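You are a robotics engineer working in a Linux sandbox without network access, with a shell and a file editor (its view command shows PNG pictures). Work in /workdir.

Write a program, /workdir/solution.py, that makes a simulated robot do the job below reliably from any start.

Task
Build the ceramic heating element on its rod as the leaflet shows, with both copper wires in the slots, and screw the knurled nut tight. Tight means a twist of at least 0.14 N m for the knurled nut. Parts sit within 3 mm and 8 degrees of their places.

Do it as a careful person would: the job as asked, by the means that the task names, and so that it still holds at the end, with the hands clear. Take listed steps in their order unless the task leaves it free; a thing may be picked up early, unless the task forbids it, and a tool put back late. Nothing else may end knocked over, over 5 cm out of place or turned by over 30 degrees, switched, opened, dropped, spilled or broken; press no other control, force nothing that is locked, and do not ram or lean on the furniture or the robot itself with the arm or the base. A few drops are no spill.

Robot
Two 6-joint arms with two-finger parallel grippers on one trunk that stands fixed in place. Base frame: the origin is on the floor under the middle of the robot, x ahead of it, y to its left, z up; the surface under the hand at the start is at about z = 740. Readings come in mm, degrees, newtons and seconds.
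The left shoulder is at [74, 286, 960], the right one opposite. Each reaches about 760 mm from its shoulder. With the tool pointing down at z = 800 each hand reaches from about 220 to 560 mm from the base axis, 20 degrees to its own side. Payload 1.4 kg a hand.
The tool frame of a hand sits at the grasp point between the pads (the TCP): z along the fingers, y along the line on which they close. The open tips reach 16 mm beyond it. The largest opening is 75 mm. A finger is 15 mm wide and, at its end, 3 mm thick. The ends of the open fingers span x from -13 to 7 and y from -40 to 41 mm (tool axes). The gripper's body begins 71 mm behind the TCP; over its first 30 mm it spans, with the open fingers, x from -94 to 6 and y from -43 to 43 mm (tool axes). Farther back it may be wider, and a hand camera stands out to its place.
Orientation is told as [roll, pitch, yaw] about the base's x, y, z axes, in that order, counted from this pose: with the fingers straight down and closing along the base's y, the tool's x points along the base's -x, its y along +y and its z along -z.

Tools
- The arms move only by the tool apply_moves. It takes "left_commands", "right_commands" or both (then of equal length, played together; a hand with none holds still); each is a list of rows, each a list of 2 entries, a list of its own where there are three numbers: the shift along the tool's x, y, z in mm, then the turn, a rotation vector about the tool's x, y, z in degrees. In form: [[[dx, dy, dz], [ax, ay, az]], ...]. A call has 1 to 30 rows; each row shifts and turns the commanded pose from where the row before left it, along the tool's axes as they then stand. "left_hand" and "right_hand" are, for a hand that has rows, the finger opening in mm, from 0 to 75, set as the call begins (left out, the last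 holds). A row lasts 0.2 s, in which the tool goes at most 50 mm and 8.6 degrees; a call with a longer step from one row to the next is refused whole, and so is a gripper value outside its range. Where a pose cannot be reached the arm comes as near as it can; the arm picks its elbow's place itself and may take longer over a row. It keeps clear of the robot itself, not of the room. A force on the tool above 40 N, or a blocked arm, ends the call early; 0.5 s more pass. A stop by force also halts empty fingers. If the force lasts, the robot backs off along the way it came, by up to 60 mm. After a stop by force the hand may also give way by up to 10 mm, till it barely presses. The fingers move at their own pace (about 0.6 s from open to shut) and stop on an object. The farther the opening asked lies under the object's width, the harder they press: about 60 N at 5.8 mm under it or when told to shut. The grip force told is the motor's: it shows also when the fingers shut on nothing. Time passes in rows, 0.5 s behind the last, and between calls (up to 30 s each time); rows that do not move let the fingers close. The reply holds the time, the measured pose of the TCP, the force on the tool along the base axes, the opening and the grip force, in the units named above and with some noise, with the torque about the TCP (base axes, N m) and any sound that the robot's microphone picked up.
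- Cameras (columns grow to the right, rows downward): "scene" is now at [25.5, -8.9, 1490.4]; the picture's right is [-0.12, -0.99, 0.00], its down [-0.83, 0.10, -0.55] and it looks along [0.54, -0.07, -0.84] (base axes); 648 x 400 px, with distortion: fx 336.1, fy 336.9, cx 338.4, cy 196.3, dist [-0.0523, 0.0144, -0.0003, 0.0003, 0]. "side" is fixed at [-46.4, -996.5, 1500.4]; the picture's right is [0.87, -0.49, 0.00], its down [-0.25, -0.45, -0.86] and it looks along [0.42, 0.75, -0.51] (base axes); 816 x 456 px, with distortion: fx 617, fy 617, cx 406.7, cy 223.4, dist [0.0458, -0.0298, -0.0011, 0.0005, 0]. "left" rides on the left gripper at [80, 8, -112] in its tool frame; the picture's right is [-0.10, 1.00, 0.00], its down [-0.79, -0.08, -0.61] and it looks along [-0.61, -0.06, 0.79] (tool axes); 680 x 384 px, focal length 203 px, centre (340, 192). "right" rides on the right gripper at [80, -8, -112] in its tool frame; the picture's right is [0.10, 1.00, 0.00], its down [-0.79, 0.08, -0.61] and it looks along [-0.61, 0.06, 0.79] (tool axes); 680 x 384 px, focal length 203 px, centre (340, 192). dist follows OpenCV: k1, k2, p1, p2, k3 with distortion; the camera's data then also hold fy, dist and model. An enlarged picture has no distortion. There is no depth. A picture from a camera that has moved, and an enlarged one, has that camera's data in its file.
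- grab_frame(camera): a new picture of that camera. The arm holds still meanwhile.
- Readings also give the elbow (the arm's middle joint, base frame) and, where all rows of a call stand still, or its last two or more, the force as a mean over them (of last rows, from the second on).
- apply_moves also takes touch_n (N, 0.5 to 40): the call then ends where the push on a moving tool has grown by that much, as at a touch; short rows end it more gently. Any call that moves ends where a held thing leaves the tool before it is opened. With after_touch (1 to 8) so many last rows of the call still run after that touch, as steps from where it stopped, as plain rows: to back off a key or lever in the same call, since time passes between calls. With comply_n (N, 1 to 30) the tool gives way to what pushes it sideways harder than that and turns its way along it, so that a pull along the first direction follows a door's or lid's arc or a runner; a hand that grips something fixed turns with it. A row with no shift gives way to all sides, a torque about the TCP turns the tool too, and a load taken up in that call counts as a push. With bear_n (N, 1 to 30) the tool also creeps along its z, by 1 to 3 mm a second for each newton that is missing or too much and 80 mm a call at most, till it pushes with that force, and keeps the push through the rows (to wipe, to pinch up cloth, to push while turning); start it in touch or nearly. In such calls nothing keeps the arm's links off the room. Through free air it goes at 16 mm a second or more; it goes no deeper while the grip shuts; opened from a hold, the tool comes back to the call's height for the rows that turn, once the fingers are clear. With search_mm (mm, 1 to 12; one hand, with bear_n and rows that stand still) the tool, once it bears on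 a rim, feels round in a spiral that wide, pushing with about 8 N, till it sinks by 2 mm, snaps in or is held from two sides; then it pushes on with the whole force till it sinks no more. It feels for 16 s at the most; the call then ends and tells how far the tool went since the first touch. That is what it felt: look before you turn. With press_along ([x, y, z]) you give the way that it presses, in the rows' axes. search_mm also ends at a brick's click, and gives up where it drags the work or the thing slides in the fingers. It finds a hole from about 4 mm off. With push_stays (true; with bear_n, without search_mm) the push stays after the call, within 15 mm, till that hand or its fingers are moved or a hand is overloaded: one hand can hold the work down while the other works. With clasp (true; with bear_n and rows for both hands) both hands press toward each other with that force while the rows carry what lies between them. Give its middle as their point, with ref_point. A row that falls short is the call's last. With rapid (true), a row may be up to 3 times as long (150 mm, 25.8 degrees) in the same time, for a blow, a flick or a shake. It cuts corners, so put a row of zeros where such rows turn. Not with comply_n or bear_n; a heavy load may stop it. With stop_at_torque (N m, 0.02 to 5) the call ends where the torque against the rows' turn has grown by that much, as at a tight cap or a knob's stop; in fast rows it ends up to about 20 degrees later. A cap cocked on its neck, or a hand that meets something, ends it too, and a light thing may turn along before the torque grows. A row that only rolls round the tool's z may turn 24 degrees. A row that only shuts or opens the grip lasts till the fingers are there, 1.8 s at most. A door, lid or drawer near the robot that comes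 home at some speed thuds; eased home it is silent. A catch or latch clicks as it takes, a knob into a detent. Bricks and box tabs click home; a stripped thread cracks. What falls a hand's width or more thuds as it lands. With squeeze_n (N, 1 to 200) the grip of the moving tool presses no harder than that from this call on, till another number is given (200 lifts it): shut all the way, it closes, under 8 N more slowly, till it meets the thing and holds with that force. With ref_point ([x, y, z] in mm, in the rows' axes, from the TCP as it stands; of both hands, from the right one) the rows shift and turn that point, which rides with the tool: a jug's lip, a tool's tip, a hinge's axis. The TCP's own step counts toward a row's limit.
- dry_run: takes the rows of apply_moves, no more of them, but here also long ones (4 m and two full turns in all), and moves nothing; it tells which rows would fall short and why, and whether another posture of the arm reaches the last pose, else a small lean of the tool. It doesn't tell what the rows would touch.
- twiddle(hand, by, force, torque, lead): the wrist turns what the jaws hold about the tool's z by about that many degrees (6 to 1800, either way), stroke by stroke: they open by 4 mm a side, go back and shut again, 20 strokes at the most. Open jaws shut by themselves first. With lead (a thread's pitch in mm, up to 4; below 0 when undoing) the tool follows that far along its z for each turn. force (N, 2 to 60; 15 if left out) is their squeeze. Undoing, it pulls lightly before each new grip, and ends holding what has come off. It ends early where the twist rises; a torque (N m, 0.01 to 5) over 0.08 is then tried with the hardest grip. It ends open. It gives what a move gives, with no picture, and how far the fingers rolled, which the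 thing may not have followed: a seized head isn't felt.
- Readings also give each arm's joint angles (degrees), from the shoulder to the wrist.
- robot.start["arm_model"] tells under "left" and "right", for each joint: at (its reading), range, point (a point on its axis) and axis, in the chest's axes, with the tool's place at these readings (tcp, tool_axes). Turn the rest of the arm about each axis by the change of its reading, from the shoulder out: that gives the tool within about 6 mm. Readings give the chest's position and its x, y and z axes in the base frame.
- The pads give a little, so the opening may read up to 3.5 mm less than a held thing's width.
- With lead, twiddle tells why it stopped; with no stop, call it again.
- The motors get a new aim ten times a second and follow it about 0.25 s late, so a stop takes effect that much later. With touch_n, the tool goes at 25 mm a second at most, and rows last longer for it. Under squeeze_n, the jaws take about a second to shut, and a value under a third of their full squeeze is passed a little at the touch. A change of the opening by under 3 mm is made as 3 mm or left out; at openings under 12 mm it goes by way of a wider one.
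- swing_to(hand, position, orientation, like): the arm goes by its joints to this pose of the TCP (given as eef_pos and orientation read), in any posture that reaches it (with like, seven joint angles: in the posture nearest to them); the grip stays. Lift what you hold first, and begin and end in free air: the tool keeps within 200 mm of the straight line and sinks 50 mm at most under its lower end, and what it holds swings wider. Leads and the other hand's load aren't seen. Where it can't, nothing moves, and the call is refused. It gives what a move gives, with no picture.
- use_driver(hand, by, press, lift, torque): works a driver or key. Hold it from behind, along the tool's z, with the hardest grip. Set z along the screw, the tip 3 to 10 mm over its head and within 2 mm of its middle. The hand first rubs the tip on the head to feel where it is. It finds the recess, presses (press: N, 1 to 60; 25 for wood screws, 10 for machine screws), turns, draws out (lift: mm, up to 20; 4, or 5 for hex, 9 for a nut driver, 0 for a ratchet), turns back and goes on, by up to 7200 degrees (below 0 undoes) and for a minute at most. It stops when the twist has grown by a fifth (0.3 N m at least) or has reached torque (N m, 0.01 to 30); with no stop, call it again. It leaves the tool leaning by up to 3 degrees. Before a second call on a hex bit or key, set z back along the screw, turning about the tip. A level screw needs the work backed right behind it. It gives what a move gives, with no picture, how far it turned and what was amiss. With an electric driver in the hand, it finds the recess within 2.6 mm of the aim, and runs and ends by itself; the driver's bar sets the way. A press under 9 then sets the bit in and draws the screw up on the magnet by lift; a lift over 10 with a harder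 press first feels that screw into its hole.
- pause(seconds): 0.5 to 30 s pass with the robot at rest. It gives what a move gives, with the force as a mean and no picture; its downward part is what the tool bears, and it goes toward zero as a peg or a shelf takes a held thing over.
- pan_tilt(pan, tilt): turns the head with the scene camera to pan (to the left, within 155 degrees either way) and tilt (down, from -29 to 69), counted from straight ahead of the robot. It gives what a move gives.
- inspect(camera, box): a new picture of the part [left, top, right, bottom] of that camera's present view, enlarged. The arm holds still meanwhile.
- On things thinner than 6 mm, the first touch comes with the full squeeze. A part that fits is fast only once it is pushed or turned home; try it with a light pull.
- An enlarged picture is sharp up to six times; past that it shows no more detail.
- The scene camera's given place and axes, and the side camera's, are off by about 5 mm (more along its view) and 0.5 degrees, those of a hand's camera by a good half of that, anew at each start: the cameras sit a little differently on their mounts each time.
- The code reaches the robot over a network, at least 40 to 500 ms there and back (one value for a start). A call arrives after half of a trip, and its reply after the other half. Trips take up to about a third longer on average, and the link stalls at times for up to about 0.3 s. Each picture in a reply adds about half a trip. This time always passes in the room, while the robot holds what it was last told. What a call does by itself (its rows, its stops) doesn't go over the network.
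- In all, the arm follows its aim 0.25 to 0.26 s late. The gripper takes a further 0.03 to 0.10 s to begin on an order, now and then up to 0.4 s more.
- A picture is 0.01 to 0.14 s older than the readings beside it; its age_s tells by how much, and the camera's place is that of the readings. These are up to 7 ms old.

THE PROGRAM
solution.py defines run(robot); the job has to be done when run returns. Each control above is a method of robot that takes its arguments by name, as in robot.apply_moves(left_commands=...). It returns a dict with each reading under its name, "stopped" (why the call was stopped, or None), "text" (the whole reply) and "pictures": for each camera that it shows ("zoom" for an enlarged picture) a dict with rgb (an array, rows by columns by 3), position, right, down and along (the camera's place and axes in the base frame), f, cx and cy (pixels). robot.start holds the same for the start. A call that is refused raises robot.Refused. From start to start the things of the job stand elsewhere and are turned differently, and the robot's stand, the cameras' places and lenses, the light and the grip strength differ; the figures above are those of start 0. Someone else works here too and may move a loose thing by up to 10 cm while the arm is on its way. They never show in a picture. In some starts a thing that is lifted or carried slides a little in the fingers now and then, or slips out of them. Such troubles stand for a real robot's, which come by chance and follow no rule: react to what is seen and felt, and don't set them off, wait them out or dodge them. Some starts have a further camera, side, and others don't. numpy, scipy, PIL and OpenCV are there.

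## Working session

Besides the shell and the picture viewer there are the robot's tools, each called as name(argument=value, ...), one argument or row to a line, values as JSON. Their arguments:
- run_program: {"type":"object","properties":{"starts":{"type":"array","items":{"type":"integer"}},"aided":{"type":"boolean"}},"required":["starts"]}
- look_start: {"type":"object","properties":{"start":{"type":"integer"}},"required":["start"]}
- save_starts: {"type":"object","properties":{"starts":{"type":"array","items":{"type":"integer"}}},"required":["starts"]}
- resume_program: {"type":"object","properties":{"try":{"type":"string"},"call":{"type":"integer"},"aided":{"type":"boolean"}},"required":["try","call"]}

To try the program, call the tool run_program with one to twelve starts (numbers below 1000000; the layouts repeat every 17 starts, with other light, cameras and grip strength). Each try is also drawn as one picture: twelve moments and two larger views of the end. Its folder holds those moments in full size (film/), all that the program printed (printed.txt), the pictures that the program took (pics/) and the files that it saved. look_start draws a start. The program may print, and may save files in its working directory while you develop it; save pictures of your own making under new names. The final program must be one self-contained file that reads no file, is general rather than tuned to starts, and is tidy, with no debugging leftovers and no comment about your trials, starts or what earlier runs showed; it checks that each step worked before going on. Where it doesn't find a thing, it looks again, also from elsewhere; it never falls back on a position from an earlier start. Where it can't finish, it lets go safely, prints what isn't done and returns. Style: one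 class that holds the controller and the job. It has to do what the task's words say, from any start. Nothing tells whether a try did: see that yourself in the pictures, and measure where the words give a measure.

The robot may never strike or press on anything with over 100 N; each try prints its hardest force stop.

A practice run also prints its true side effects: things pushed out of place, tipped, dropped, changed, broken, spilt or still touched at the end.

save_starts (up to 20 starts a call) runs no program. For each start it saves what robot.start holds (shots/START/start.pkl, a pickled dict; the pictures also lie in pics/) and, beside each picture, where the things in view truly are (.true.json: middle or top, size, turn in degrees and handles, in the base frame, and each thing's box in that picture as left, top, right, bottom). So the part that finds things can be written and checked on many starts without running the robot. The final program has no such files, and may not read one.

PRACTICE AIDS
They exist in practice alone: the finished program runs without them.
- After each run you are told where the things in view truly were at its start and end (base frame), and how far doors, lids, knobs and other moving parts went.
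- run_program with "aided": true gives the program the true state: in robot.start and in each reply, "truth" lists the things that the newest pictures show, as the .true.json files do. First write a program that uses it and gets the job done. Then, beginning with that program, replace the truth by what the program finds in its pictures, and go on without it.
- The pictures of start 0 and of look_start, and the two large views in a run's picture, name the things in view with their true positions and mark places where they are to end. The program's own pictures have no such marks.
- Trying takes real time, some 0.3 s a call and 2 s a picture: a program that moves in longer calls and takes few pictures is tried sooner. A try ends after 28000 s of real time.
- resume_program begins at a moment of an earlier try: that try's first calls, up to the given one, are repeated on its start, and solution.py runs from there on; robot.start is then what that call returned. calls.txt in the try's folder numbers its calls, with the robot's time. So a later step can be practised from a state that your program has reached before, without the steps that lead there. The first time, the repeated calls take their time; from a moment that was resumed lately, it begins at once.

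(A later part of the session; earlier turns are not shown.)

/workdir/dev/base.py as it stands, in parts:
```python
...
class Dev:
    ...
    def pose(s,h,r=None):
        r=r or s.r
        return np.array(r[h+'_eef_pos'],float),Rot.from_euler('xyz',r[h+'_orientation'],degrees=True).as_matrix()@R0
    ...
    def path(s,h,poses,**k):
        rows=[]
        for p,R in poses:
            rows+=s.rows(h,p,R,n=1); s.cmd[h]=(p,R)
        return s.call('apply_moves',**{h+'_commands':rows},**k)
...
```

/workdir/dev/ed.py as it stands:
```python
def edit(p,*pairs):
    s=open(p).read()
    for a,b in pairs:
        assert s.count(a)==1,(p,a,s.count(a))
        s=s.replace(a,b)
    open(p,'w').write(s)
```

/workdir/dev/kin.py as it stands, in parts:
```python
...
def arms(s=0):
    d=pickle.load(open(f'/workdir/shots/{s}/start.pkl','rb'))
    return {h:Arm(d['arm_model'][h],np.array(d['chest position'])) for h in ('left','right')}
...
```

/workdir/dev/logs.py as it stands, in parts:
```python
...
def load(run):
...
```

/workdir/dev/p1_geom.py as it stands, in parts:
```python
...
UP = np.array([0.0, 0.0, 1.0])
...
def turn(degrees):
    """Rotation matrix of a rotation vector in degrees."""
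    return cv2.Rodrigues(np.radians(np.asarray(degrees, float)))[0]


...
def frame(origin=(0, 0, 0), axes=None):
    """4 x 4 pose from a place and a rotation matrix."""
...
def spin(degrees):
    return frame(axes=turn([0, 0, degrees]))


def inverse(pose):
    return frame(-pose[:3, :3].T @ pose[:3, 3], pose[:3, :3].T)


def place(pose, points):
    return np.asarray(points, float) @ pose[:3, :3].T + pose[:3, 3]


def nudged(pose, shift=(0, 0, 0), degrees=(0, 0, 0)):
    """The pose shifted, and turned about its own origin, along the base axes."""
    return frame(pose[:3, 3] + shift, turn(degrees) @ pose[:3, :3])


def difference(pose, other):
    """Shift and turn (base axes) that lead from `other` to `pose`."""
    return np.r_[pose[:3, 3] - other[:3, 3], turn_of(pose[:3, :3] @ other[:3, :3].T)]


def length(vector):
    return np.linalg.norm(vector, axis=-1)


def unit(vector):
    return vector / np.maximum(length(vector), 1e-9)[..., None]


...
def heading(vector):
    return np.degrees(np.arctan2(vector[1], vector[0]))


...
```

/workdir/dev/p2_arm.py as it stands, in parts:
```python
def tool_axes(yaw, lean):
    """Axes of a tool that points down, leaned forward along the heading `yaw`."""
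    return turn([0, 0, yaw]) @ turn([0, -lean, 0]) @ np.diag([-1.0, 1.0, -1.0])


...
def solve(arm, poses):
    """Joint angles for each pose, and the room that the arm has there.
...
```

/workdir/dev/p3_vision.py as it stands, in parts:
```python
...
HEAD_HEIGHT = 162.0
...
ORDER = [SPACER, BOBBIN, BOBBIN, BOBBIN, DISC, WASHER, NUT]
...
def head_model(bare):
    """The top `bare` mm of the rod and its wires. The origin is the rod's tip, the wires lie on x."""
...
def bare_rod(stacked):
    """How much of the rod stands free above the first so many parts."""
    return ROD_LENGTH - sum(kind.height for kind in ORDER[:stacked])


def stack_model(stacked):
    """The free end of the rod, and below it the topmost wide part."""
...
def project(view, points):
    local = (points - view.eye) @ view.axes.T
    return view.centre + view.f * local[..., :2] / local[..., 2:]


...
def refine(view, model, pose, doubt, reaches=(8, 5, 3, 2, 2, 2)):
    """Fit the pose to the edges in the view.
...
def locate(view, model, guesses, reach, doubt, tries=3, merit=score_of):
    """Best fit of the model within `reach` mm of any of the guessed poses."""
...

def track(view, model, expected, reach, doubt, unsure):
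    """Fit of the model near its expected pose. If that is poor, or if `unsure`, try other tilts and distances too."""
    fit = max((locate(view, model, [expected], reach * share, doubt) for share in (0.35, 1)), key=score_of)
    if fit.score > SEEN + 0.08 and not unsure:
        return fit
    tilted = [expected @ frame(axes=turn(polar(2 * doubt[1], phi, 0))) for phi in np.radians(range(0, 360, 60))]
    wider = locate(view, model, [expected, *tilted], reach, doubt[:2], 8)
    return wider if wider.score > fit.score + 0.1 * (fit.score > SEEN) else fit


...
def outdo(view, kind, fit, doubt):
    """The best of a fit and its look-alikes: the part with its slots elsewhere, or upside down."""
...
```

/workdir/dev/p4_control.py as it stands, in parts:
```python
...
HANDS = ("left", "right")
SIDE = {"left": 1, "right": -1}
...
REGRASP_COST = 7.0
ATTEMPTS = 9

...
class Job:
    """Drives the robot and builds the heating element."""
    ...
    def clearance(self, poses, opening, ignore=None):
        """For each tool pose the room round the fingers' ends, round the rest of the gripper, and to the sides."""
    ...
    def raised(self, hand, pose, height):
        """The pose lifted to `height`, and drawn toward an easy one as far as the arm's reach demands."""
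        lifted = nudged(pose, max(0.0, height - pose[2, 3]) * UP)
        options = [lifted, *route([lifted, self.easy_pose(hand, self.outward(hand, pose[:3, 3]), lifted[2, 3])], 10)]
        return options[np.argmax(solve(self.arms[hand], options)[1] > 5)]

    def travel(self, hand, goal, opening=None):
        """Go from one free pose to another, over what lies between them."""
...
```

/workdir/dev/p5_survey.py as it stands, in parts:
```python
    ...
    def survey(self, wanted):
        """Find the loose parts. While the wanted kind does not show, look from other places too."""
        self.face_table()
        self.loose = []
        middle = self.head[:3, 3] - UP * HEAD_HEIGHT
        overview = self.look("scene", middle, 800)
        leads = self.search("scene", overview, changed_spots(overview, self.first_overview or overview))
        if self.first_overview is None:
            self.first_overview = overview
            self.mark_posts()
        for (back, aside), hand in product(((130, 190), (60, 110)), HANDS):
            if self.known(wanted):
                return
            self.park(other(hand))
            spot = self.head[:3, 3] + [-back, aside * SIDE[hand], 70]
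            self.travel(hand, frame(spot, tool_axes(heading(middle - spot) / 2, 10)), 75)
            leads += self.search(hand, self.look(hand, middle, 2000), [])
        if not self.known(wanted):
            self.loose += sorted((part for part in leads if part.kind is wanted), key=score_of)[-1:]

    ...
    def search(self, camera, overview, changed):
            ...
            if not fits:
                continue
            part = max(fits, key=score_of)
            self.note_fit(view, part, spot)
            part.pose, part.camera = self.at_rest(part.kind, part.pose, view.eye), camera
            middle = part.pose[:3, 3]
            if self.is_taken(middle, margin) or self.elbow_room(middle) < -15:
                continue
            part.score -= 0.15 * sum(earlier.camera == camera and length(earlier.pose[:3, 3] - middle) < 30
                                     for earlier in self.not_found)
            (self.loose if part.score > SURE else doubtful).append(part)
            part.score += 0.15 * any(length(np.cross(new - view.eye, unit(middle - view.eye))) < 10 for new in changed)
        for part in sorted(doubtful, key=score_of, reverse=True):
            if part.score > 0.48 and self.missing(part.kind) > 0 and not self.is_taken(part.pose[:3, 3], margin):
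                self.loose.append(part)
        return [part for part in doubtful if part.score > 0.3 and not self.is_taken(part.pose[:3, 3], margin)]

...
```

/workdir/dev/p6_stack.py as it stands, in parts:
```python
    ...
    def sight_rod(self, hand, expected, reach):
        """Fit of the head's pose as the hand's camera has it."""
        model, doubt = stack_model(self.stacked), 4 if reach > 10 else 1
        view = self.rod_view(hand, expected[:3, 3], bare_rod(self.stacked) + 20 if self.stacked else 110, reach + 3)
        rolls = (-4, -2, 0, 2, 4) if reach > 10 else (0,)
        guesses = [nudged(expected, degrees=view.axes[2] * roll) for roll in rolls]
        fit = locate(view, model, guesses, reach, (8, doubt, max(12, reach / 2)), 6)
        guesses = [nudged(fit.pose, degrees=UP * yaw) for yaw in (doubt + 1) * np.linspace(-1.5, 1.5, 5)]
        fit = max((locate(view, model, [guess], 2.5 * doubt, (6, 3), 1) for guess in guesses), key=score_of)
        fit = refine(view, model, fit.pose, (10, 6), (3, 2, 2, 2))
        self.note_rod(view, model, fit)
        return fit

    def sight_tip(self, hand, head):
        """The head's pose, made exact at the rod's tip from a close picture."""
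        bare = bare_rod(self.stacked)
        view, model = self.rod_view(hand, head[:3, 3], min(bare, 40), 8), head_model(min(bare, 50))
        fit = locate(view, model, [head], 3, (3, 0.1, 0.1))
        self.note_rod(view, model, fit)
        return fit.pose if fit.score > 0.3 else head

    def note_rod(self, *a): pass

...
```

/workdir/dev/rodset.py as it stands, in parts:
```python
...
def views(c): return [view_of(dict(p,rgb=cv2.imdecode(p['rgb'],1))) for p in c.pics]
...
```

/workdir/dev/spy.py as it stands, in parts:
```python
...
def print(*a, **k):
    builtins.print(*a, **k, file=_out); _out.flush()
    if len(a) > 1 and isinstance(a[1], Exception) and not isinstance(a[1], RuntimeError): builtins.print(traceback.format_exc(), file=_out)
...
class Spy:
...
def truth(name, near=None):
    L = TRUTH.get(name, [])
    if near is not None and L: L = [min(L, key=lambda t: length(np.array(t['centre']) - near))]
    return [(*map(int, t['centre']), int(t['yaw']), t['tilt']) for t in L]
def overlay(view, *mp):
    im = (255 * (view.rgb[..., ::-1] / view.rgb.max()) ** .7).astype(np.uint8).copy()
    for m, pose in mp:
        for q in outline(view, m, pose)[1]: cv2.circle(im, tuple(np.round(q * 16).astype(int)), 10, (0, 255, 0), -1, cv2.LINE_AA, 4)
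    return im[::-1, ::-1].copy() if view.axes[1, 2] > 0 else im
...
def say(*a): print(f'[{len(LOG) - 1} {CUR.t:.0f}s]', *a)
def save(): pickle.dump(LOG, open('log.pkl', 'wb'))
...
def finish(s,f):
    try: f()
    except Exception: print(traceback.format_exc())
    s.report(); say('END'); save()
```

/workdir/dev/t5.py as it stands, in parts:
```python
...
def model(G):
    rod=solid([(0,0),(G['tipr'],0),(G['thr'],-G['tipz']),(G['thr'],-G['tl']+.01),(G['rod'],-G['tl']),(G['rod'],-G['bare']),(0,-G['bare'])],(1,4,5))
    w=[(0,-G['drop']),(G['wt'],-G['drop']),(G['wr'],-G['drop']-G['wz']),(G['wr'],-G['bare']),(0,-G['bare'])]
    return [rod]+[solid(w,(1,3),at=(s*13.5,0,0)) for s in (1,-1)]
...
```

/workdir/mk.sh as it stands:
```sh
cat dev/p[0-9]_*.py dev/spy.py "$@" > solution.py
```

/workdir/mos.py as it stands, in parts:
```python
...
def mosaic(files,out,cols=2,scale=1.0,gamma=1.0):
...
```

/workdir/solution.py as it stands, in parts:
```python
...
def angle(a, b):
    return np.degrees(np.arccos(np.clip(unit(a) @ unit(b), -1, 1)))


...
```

View /workdir/pics/m1.png

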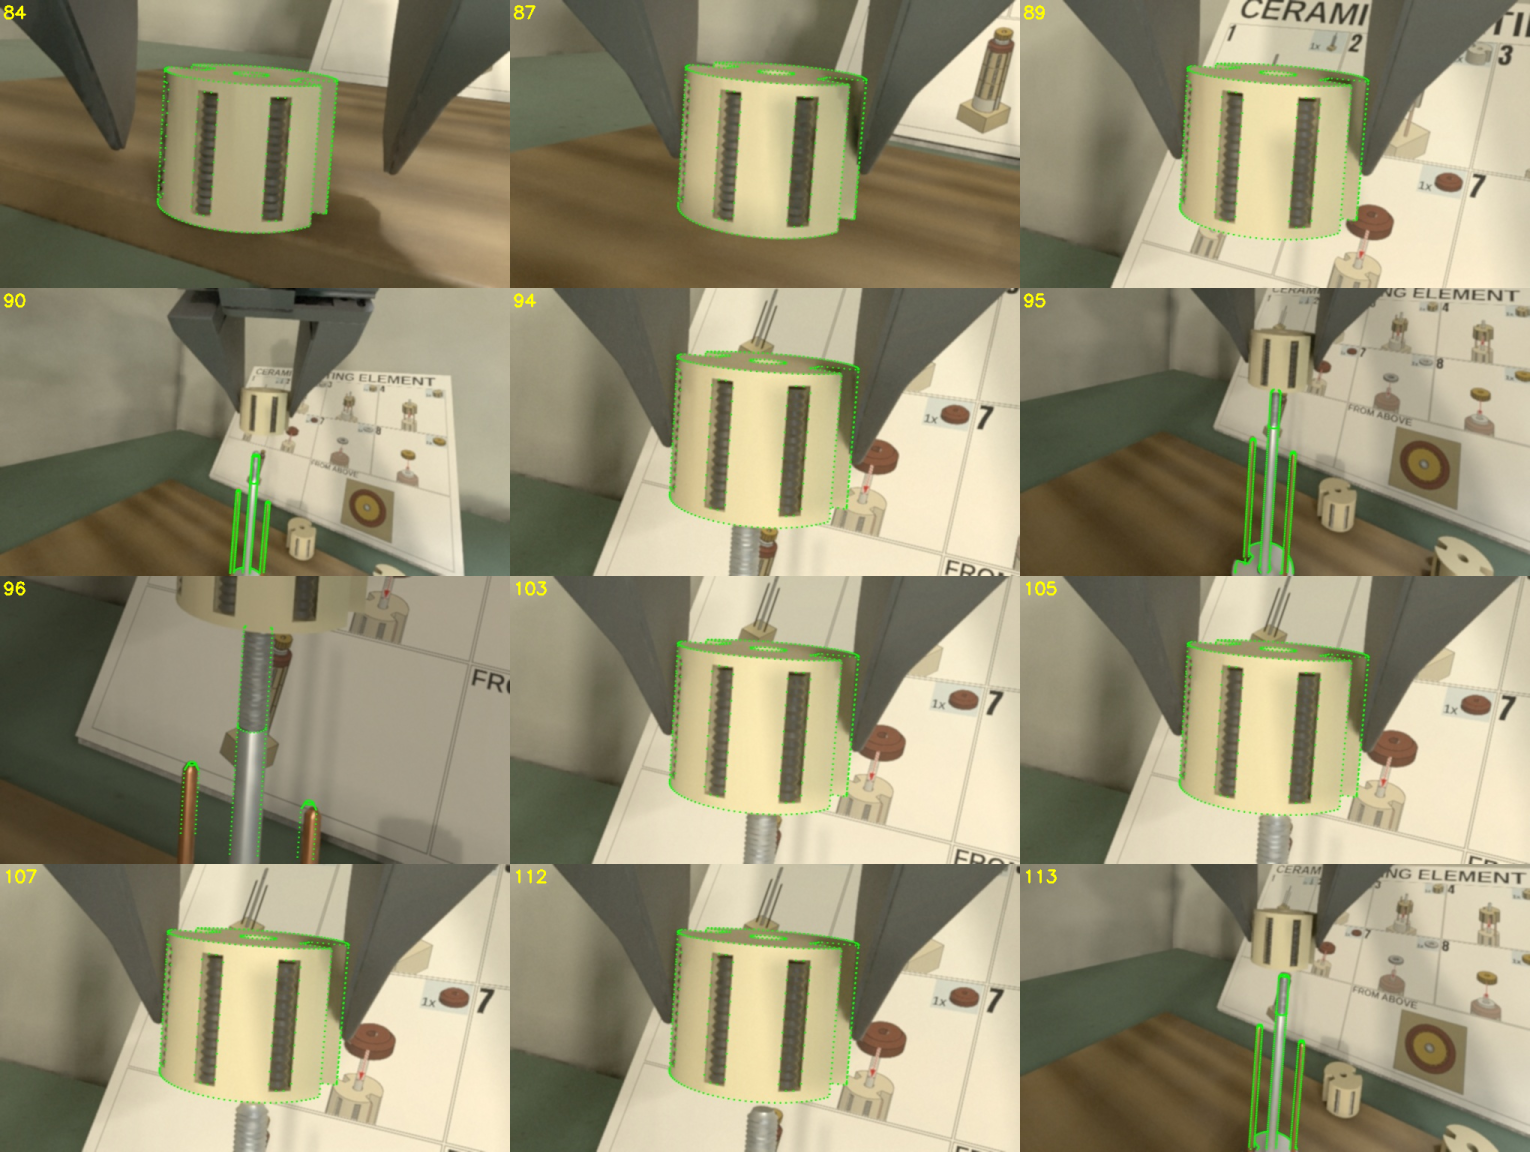

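```bash
cd /workdir && export OMP_NUM_THREADS=1 OPENBLAS_NUM_THREADS=1 && cat > dev/t80.py <<'EOF'
import sys,warnings,time; sys.path.insert(0,'dev'); warnings.simplefilter('ignore')
from rodset import *
C=[c for c in pickle.load(open('/tmp/rodset.pkl','rb')) if (c.run,c.i) in (('051_start366',90),('051_start366',113),('028_start230',193),('031_start249',112),('031_start249',69),('031_start242',47))]
N=turn([0,0,-90]); ims=[]
for c in C:
    V=views(c); kind=ORDER[c.stacked]
    for v in V[1:]: v.screens=[(partial(inside,kind.model[0]),c.part)]
    true=frame(c.part[:3,3]-c.rel,N); Z=turn([0,0,-c.az])
    err=lambda h:(Z@(N@place(inverse(h),c.part[:3,3])-c.rel))
    s=Job.__new__(Job); s.stacked=c.stacked; s.rod_view=lambda *a:V[1]
    f0=s.sight_rod(c.hand,true,24); print(c.run,c.i,round(c.score,2),'from true',round(f0.score,2),err(f0.pose),difference(f0.pose,true)[3:])
    v=V[1]; m=stack_model(c.stacked); R=[]
    for dz in range(-15,16,3):
        for pitch in (-3,0,3):
          for yaw in (-4,0,4):
            g=nudged(f0.pose,dz*unit(f0.pose[:3,3]-v.eye),v.axes[0]*pitch+UP*yaw); f=locate(v,m,[g],8,(6,3,1),1); f=refine(v,m,f.pose,(10,6),(3,2,2,2)); R.append(f)
    R.sort(key=lambda f:-f.score)
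    for f in R[:40:5]: print('    ',round(f.score,3),err(f.pose),difference(f.pose,true)[3:])
    def crop(im): 
        p=project(v,f0.pose[:3,3]); x=int(v.size[0]-p[0]); return cv2.resize(im[100:,max(0,x-70):max(0,x-70)+140],None,fx=2.5,fy=2.5,interpolation=cv2.INTER_CUBIC)
    if c.i in(113,193): ims+=[crop(overlay(v)),crop(overlay(v,(m,R[0].pose)))]
mosaic(ims,'/workdir/pics/m1.png',4,1)
EOF
python3 dev/t80.py
```

```text
028_start230 193 0.77 from true 0.64 [-0.16 -1.17  0.69] [-2.02  4.66 -5.39]
     0.643 [-0.47 -1.21  0.79] [-2.07  4.71 -5.31]
     0.643 [ 0.26 -1.13  0.56] [-1.95  4.57 -5.44]
     0.642 [-0.1  -1.16  0.68] [-2.01  4.64 -5.4 ]
     0.641 [ 0.42 -1.11  0.54] [-1.93  4.54 -5.67]
     0.64 [-0.73 -1.22  0.83] [-2.11  4.77 -5.07]
     0.635 [ 2.24 -0.86  0.16] [-1.59  4.16 -6.15]
     0.633 [-2.51 -1.37  1.2 ] [-2.43  5.15 -4.4 ]
     0.627 [-0.47 -1.2   0.44] [-2.81  5.57 -5.9 ]
031_start242 47 0.71 from true 0.7 [-4.36  0.34  4.1 ] [0.07 0.74 3.96]
     0.704 [ 0.14  0.61 -0.38] [0.47 0.06 1.41]
     0.703 [-0.13  0.59 -0.19] [0.42 0.15 1.46]
     0.703 [-4.95  0.35  4.47] [-0.02  0.94  4.1 ]
     0.702 [ 0.03  0.57 -0.15] [ 0.53 -0.07  1.74]
     0.701 [-4.67  0.35  4.24] [-0.01  0.91  3.9 ]
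     0.701 [-4.4   0.34  4.24] [0.12 0.66 4.15]
     0.7 [-3.95  0.33  4.01] [0.22 0.45 4.18]
     0.699 [-0.64  0.56  1.73] [0.35 0.28 1.58]
031_start249 69 0.79 from true 0.57 [ 1.71 -0.76  3.37] [ 1.94 -2.67  1.61]
     0.586 [ 3.33 -0.37  2.42] [ 2.08 -2.95  0.26]
     0.581 [ 5.4  -0.17  1.3 ] [ 2.35 -3.84  0.05]
     0.579 [ 1.97 -0.33  3.11] [ 1.91 -2.26 -0.16]
     0.577 [ 0.63 -1.09  4.09] [ 1.85 -2.62  2.86]
     0.574 [ 2.89 -0.3   2.55] [ 2.   -2.6  -0.14]
     0.57 [-0.26 -1.05  4.4 ] [ 1.72 -2.09  2.52]
     0.564 [-1.06 -1.12  4.85] [ 1.64 -1.82  2.9 ]
     0.56 [-4.69 -0.42  2.18] [0.92 3.28 1.81]
031_start249 112 0.74 from true 0.56 [-1.35 -0.63  0.88] [ 1.05  1.01 -2.1 ]
     0.559 [-0.55 -0.57  0.56] [ 1.12  0.85 -2.37]
     0.557 [-1.32 -0.61  0.91] [ 1.06  0.98 -1.98]
     0.556 [-0.11 -0.56  0.42] [ 1.16  0.75 -2.91]
     0.555 [-1.56 -0.64  1.01] [ 1.04  1.03 -1.97]
     0.553 [-3.09 -0.71  1.83] [ 0.93  1.25 -1.39]
     0.552 [ 0.39 -0.52  0.22] [ 1.2   0.67 -3.38]
     0.549 [ 0.99 -0.45  0.  ] [ 1.26  0.55 -3.71]
     0.544 [-7.03 -0.73  2.03] [0.49 2.43 0.24]
051_start366 90 0.73 from true 0.59 [ 5.04  1.34 -1.  ] [-1.02  2.96 -6.62]
     0.586 [ 4.47  1.23 -0.73] [-1.08  3.05 -6.43]
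     0.584 [ 4.48  1.22 -0.75] [-1.09  3.05 -6.43]
     0.584 [ 5.94  1.52 -1.38] [-0.92  2.79 -6.85]
     0.582 [ 5.28  1.39 -1.1 ] [-1.    2.92 -6.76]
     0.581 [ 5.76  1.47 -1.31] [-0.96  2.83 -6.97]
     0.58 [-2.17  0.14  1.07] [-1.9   4.43 -4.16]
     0.579 [-1.91  0.19  0.98] [-1.87  4.38 -4.11]
     0.578 [ 6.43  1.62 -1.62] [-0.89  2.73 -7.3 ]
051_start366 113 0.69 from true 0.57 [-0.93  0.61  0.33] [-2.05  3.95 -6.33]
     0.58 [-4.21 -0.19  2.72] [-2.23  4.38 -4.02]
     0.573 [-1.17  0.56  0.44] [-2.07  4.   -6.21]
     0.571 [-0.88  0.63  0.31] [-2.05  3.93 -6.38]
     0.568 [-1.13  0.55  0.44] [-2.07  3.99 -6.15]
     0.562 [ 3.73  2.07 -1.71] [-1.35  2.83 -8.4 ]
     0.561 [ 3.93  2.14 -1.82] [-1.33  2.79 -8.5 ]
     0.56 [ 3.86  2.12 -1.79] [-1.34  2.81 -8.44]
     0.554 [ 4.21  2.29 -2.04] [-1.28  2.75 -8.69]
```

View /workdir/pics/m1.png

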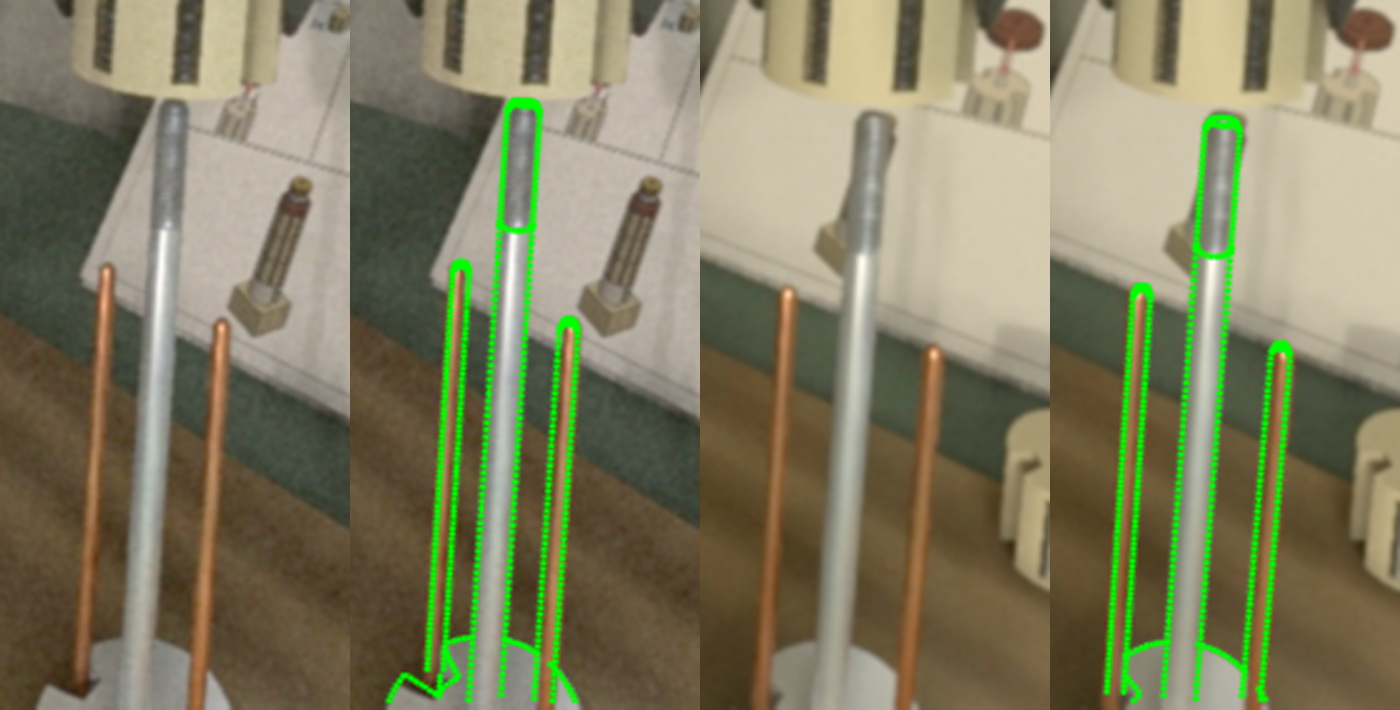

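```bash
cd /workdir && grep -h "ENTER" runs/0{28,31,48,51}*/out.txt | awk '{print $4,$5,$6}' | sort | uniq -c; export OMP_NUM_THREADS=1 OPENBLAS_NUM_THREADS=1 && cat > dev/t81.py <<'EOF'
import sys,warnings,time; sys.path.insert(0,'dev'); warnings.simplefilter('ignore')
from rodset import *
from multiprocessing import Pool
cv2.setNumThreads(1)
C=[c for c in pickle.load(open('/tmp/rodset.pkl','rb')) if len(c.pics)==3 and c.stacked<4]
N=turn([0,0,-90])
def one(n):
    c=C[n]; rng=np.random.default_rng(n)
    V=views(c); kind=ORDER[c.stacked]
    if c.score<.6:
        f=track(V[0],kind.model,c.part,10,(6,5),True); f=outdo(V[0],kind,f,(5,4)); c.part=f.pose; c.score=f.score
    for v in V[1:]: v.screens=[(partial(inside,kind.model[0]),c.part)]
    true=frame(c.part[:3,3]-c.rel,N); Z=turn([0,0,-c.az])
    err=lambda h:(Z@(N@place(inverse(h),c.part[:3,3])-c.rel))
    s=Job.__new__(Job); s.stacked=c.stacked; s.rod_view=lambda *a:V[1]
    prior=nudged(true,np.clip(rng.normal(0,6,3),-17,17),rng.normal(0,3,3)*[0,0,1])
    f=s.sight_rod(c.hand,prior,24); f=s.sight_rod(c.hand,nudged(f.pose,Z.T@[rng.normal(0,3),rng.normal(0,1),rng.normal(0,1)]),5); h=f.pose
    v=V[2]; m=head_model(min(bare_rod(c.stacked),50))
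    a=locate(v,m,[h],3,(3,.1,.1))
    # candidates along the valley, judged by both pictures
    M=stack_model(c.stacked); cand=[(f,a)]
    for yaw in (-9,-6,-3,3,6,9):
        g=nudged(h,degrees=UP*yaw); w=locate(V[1],M,[g],14,(8,1),1); w=refine(V[1],M,w.pose,(10,3),(3,2,2,2)); cand.append((w,locate(v,m,[w.pose],3,(3,.1,.1))))
    j=max(cand,key=lambda p:p[0].score+p[1].score)[1]
    b=locate(v,m,[nudged(h,degrees=UP*y) for y in range(-9,10,3)],12,(8,2),6)
    return c.run,c.i,c.stacked,c.score,[(x.score,*err(x.pose)) for x in (a,j,b)]
if __name__=='__main__':
    with Pool(2) as P: R=P.map(one,range(len(C)),4)
    pickle.dump(R,open('/tmp/t81.pkl','wb'))
    R=[r for r in R if r[3]>.6]; E=np.array([r[4] for r in R]); print(len(R)); print(E.mean(0)); print(E.std(0)); print((abs(E[:,:,1])>2.5).sum(0))
    for r,e in zip(R,E):
        if abs(e[:,1]).max()>3: print(r[0],r[1],r[2],*[x[[0,1,3]] for x in e])
EOF
time python3 dev/t81.py
```

```text
      4 cold spacer False
     34 cold spacer True
     23 end disc True
      2 knurled nut False
     22 knurled nut True
     22 thick washer True
     10 wound bobbin False
     71 wound bobbin True
103
[[ 0.65 -0.1   0.1  -0.03]
 [ 0.68  0.35  0.1  -0.28]
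 [ 0.76  0.2   0.1  -0.33]]
[[0.11 1.58 0.57 3.25]
 [0.09 1.11 0.58 3.04]
 [0.05 0.7  0.49 3.  ]]
[11  4  1]
028_start230 193 1 [0.5  2.52 0.38] [ 0.54  3.6  -0.05] [ 0.74  2.39 -0.06]
031_start242 47 0 [ 0.47 -4.32  3.96] [ 0.62 -1.07  0.69] [ 0.74 -0.48 -0.41]
031_start247 47 0 [  0.4    4.04 -31.66] [  0.42   1.82 -30.51] [  0.45   0.57 -30.41]
031_start247 90 1 [ 0.65  3.44 -1.3 ] [ 0.74  1.7  -0.64] [ 0.82  0.38 -0.35]
031_start249 112 1 [ 0.45 -1.57  1.01] [ 0.53  3.08 -1.04] [ 0.74  0.39 -0.28]
051_start366 95 1 [ 0.34 -5.84  3.54] [0.45 0.1  0.43] [ 0.76  1.17 -0.27]
051_start366 113 1 [ 0.48  3.23 -1.48] [ 0.48  3.23 -1.48] [ 0.71  1.53 -0.62]
051_start366 155 1 [ 0.38 -4.69  3.11] [ 0.53  2.29 -1.52] [ 0.72  0.25 -0.53]
051_start366 167 1 [ 0.33 -6.17  2.85] [ 0.5  -1.7   0.88] [ 0.71 -0.46  0.46]
real	1m46.452s
user	3m22.458s
sys	0m0.277s
```

```bash
cd /workdir/dev && python3 - <<'EOF'
from ed import edit
edit('p6_stack.py',
('''        """The head's pose, made exact at the rod's tip from a close picture."""
''','''        """The head's pose, made exact at the rod's tip from a close picture. Bare wires tell its distance too."""
'''),
('''        fit = locate(view, model, [head], 3, (3, 0.1, 0.1))
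''','''        fit = locate(view, model, [head], 3, (3, 0.1, 0.1))
        if len(model) > 1:
            turned = [head @ spin(yaw) for yaw in range(-9, 10, 3)]
            fit = max(fit, locate(view, model, turned, 12, (8, 2), 6), key=score_of)
'''),
('''        fit = locate(view, model, guesses, reach, (8, doubt, max(12, reach / 2)), 6)
''','''        fit = locate_near(view, model, guesses, reach, (8, doubt, max(12, reach / 2)), 6)
'''))
edit('p3_vision.py',
('''def track(view''','''def locate_near(view, model, guesses, reach, doubt, tries=3):
    """Like `locate`, but a faint match near a guess gets its chance against a bold one farther off."""
    return max((locate(view, model, guesses, reach * share, doubt, tries) for share in (0.35, 1)), key=score_of)


def track(view'''),
('''    fit = max((locate(view, model, [expected], reach * share, doubt) for share in (0.35, 1)), key=score_of)
''','''    fit = locate_near(view, model, [expected], reach, doubt)
'''))
EOF
cat > t82.py <<'EOF'
from lib import *
D=pickle.load(open('/workdir/data/layouts.pkl','rb'))
for n,d in D.items():
    s=Job.__new__(Job); s.__dict__.update(d); middle=s.head[:3,3]-UP*HEAD_HEIGHT; out=[]
    for (back, aside), hand in product(((130, 190), (60, 110)), HANDS):
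        spot = s.head[:3, 3] + [-back, aside * SIDE[hand], 70]
        p=frame(spot, tool_axes(heading(middle - spot) / 2, 10)); q=s.raised(hand,p,0)
        out.append((int(solve(s.arms[hand],p)[1][0]),int(solve(s.arms[hand],q)[1][0]),int(length(difference(p,q)[:3])),int(np.min(s.clearance(q,75)[:2]))))
    print(n%17,s.head[:3,3].round(),out)
EOF
python3 t82.py; cd ..; sed -n '570,580p;705,712p' runs/050_start366/calls.txt; export OMP_NUM_THREADS=1 OPENBLAS_NUM_THREADS=1; timeout 560 python3 dev/t79.py 1 | awk '$NF>0.6 || /\[.*\].*\[/ || /fingers/'
```

```text
570 979.7 s inspect
571 980.1 s inspect
572 981.0 s inspect
573 981.4 s inspect
574 981.8 s inspect
575 982.2 s inspect
576 982.6 s inspect
577 985.8 s apply_moves
578 989.1 s apply_moves
579 990.9 s pause
580 991.9 s apply_moves
705 1096.0 s inspect
706 1096.4 s inspect
707 1096.8 s inspect
708 1097.3 s inspect
709 1100.4 s apply_moves
710 1104.0 s apply_moves
711 1105.8 s pause
712 1106.7 s apply_moves
028_start208 99 0 far 23 [-6.33  1.01  2.36] 0.76 0.74
028_start223 580 4 near 26 [-3.54  0.28  0.97] 0.56 0.75
028_start230 193 1 near 37 [11.55  1.05 -2.74] 0.54 0.77
028_start236 178 1 far -20 [ 7.78  0.34 -3.45] 0.74 0.78
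031_start245 51 0 near -16 [-12.43   2.29 -22.5 ] 0.72 0.83
031_start246 122 2 far 14 [ 7.02  0.54 -1.55] 0.7 0.8
031_start246 300 6 near -7 [ 2.82  0.9  -0.57] 0.65 0.66
031_start247 42 0 far 21 [-5.87  0.74  2.13] 0.74 0.72
031_start249 69 0 far 12 [-9.81 -0.52  3.89] 0.57 0.79
031_start249 112 1 near 17 [ 5.55  0.21 -1.33] 0.52 0.74
031_start254 324 3 near 22 [ 1.08 -0.41  2.93] 0.6 0.69
031_start254 434 6 near 58 [-3.6  -1.01 -0.55] 0.56 0.61
051_start366 90 1 far 22 [ 8.45  1.95 -1.75] 0.54 0.73
051_start366 242 1 far -27 [ 2.57 -0.35 22.1 ] 0.73 0.77
342 [ 0.31  0.12 -0.1   0.68] [2.15 0.68 1.91 0.09] 361.0859069824219
fingers 223 221 0Traceback (most recent call last):
  File "/workdir/dev/t82.py", line 8, in <module>
    out.append((int(solve(s.arms[hand],p)[1][0]),int(solve(s.arms[hand],q)[1][0]),int(length(difference(p,q)[:3])),int(np.min(s.clearance(q,75)[:2]))))
                                                                                                                              ~~~~~~~~~~~^^^^^^
  File "/workdir/solution.py", line 896, in clearance
    start, arm, tip = self.aim[hand], self.arms[hand], self.head[2, 3]
                   ^^^^^^^^^^^^^^^^^^^^^^^^^^^^^^
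  File "/workdir/solution.py", line 881, in distances
    """A pose beside the robot that leaves the table in the scene camera's sight."""
                       ^^^^^^^^^^^^^^^^^^^^
  File "/workdir/solution.py", line 868, in columns
    x, y, z = np.moveaxis(place(inverse(self.head), points) + [0, 0, HEAD_HEIGHT], -1, 0)
                                                           ^^^^^^^^^^^^
AttributeError: 'Job' object has no attribute 'stacked'
```

```bash
cd /workdir/dev && sed -i 's/s.__dict__.update(d);/s.__dict__.update(d); s.stacked=0;/' t82.py && python3 t82.py; cat > t83.py <<'EOF'
import sys,warnings,time; warnings.simplefilter('ignore')
from rodset import *
C=pickle.load(open('/tmp/rodset.pkl','rb')); N=turn([0,0,-90]); ims=[]
for n,c in enumerate(C):
    if (c.run,c.i) not in (('028_start230',193),('031_start245',51),('031_start249',112),('031_start247',47)): continue
    rng=np.random.default_rng(n)
    V=views(c); kind=ORDER[c.stacked]
    for v in V[1:]: v.screens=[(partial(inside,kind.model[0]),c.part)]
    true=frame(c.part[:3,3]-c.rel,N); Z=turn([0,0,-c.az])
    err=lambda h:(Z@(N@place(inverse(h),c.part[:3,3])-c.rel))
    s=Job.__new__(Job); s.stacked=c.stacked; s.rod_view=lambda *a:V[1]
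    prior=nudged(true,np.clip(rng.normal(0,9,3),-17,17),rng.normal(0,1.5,3)*[0,0,1]); print(c.run,c.i,'prior',difference(prior,true))
    f=s.sight_rod(c.hand,prior,24); h=f.pose; print('  ',f.score,err(h),difference(h,true)[3:])
    f=s.sight_rod(c.hand,nudged(h,Z.T@[rng.normal(0,3),rng.normal(0,1),rng.normal(0,1)]),5); h=f.pose; print('  ',f.score,err(h),difference(h,true)[3:])
    ims.append(overlay(V[1],(stack_model(c.stacked),h)))
    m=head_model(50)
    for ys,r,d,t in ((range(-9,10,3),12,(8,2),6),(range(-12,13,3),16,(10,2),8)):
        b=locate(V[2],m,[h@spin(y) for y in ys],r,d,t); print('     tip',b.score,err(b.pose),difference(b.pose,true)[3:])
    ims.append(overlay(V[2],(m,b.pose)))
    f=s.sight_rod(c.hand,true,24); print('   true',f.score,err(f.pose),difference(f.pose,true)[3:])
mosaic(ims,'/workdir/pics/m1.png',4,.55)
EOF
python3 t83.py
```

```text
0 [514. -98. 914.] [(14, 14, 0, 128), (18, 18, 0, 128), (-99, 10, 29, 100), (11, 11, 0, 81)]
1 [516.  -2. 914.] [(18, 18, 0, 128), (18, 18, 0, 128), (4, 11, 9, 87), (4, 12, 9, 87)]
9 [526.  52. 914.] [(18, 18, 0, 128), (15, 15, 0, 128), (7, 7, 0, 81), (-99, 8, 18, 97)]
10 [522.  -2. 914.] [(17, 17, 0, 128), (17, 17, 0, 128), (2, 10, 9, 87), (2, 10, 9, 86)]
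11 [522. -54. 914.] [(16, 16, 0, 128), (18, 18, 0, 128), (-99, 9, 18, 96), (8, 8, 0, 81)]
15 [522.  50. 914.] [(18, 18, 0, 128), (16, 16, 0, 128), (7, 7, 0, 81), (-99, 10, 19, 98)]
16 [510. -58. 914.] [(17, 17, 0, 128), (19, 19, 0, 128), (-99, 11, 18, 97), (10, 10, 0, 81)]
5 [514.   6. 914.] [(18, 18, 0, 128), (18, 18, 0, 128), (5, 5, 0, 81), (4, 11, 9, 87)]
0 [ 518. -108.  914.] [(13, 13, 0, 128), (18, 18, 0, 128), (-99, 13, 39, 106), (11, 11, 0, 81)]
16 [518. -44. 914.] [(16, 16, 0, 128), (18, 18, 0, 128), (-99, 11, 18, 97), (8, 8, 0, 81)]
2 [510. -98. 914.] [(14, 14, 0, 128), (18, 18, 0, 128), (-99, 10, 28, 100), (12, 12, 0, 81)]
3 [516.   4. 914.] [(18, 18, 0, 128), (18, 18, 0, 128), (4, 12, 9, 87), (3, 11, 9, 86)]
4 [510.  -8. 914.] [(18, 18, 0, 128), (18, 18, 0, 128), (5, 5, 0, 81), (6, 6, 0, 81)]
6 [510.  -4. 914.] [(18, 18, 0, 128), (18, 18, 0, 128), (5, 5, 0, 81), (6, 6, 0, 81)]
7 [524. -10. 914.] [(17, 17, 0, 128), (17, 17, 0, 128), (-99, 8, 9, 86), (3, 10, 9, 86)]
8 [530.  -2. 914.] [(17, 17, 0, 128), (17, 17, 0, 128), (-99, 7, 9, 86), (-99, 8, 9, 86)]
12 [514. 104. 914.] [(18, 18, 0, 128), (14, 14, 0, 128), (11, 11, 0, 81), (-99, 6, 28, 100)]
13 [516. -46. 914.] [(17, 17, 0, 128), (18, 18, 0, 128), (-99, 5, 9, 87), (8, 8, 0, 81)]
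028_start230 193 prior [-17.    -9.1  -12.14   0.     0.     1.65]
   0.5436176778363084 [ 7.01  0.08 -0.61] [  6.32  -4.3  -10.43]
   0.5386987287917397 [ 9.03  0.58 -1.54] [  6.66  -4.59 -11.16]
     tip 0.60168212061165 [11.55  1.05 -2.74] [ 5.49 -4.16 -2.23]
     tip 0.6036330671458388 [11.54  1.06 -2.74] [ 5.49 -4.13 -2.24]
   true 0.6425280951559209 [-0.16 -1.17  0.69] [-2.02  4.66 -5.39]
031_start245 51 prior [ 7.05 -4.09  9.75  0.    0.   -1.64]
   0.7175008763201496 [  2.31  -0.2  -26.57] [-0.03 -1.12  0.38]
   0.7163354416661046 [  2.33  -0.19 -26.59] [ 0.   -1.04  0.52]
     tip 0.4219604686775043 [-12.43   2.29 -22.5 ] [ 0.12 -0.17  6.87]
     tip 0.4404671269182114 [-12.01   2.84 -22.97] [0.66 0.56 9.12]
   true 0.8368091404750682 [-0.27 -0.03  0.47] [ 0.41  0.04 -0.43]
031_start247 47 prior [-12.29  -5.78   7.94   0.     0.    -0.58]
   0.7259026649040337 [1.85 0.44 0.15] [ 1.28 -0.09 -0.05]
   0.7267636981321126 [1.85 0.44 0.15] [ 1.28 -0.08 -0.06]
     tip 0.7928649336319651 [ 1.58  0.73 -0.21] [ 0.86  0.84 -0.73]
     tip 0.791974957347937 [ 1.6   0.73 -0.21] [ 0.86  0.84 -0.75]
   true 0.7273694044357237 [1.9  0.44 0.13] [ 1.29 -0.12 -0.05]
031_start249 112 prior [-8.08 -4.49 -7.69  0.    0.    1.4 ]
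   0.5297466019798517 [ 5.65  0.13 -0.32] [ 2.64 -2.84 -2.46]
   0.5249971118701331 [ 7.58  0.3  -0.85] [ 3.1  -4.05 -2.56]
     tip 0.628433037707478 [ 5.55  0.21 -1.33] [ 2.65 -2.7  -1.01]
     tip 0.6234839970636251 [ 5.58  0.21 -1.33] [ 2.66 -2.74 -1.  ]
   true 0.5566285023142041 [-1.35 -0.63  0.88] [ 1.05  1.01 -2.1 ]
```

```bash
cd /workdir/dev && python3 - <<'EOF'
from ed import edit
edit('p5_survey.py',
('''            self.travel(hand, frame(spot, tool_axes(heading(middle - spot) / 2, 10)), 75)
''','''            lookout = frame(spot, tool_axes(heading(middle - spot) / 2, 10))
            self.travel(hand, self.raised(hand, lookout, spot[2]), 75)
'''),
('''            part.score -= 0.15 * sum(earlier.camera == camera and length(earlier.pose[:3, 3] - middle) < 30
                                     for earlier in self.not_found)
''','''            part.score -= 0.15 * min(2, sum(earlier.camera == camera and length(earlier.pose[:3, 3] - middle) < 30
                                            for earlier in self.not_found))
'''))
edit('p4_control.py',('ATTEMPTS = 9','ATTEMPTS = 12'))
EOF
cat > nutonly.py <<'EOF'
class Done(BaseException): pass
class NutOnly(Dev):
    def step(s):
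        s.stacked=6; super().step()
    def thread(s):
        say('GOT',s.load.grip[:3,3].round(1),round(angle(s.load.grip[:3,2],-UP)),truth('knurled nut')); raise Done
def run(robot):
    s=NutOnly(Spy(robot))
    try: finish(s,s.work)
    except Done: save()
EOF
cd .. && sh mk.sh dev/nutonly.py && python3 -c "compile(open('solution.py').read(),'s','exec')"
```

```text
(no output)
```

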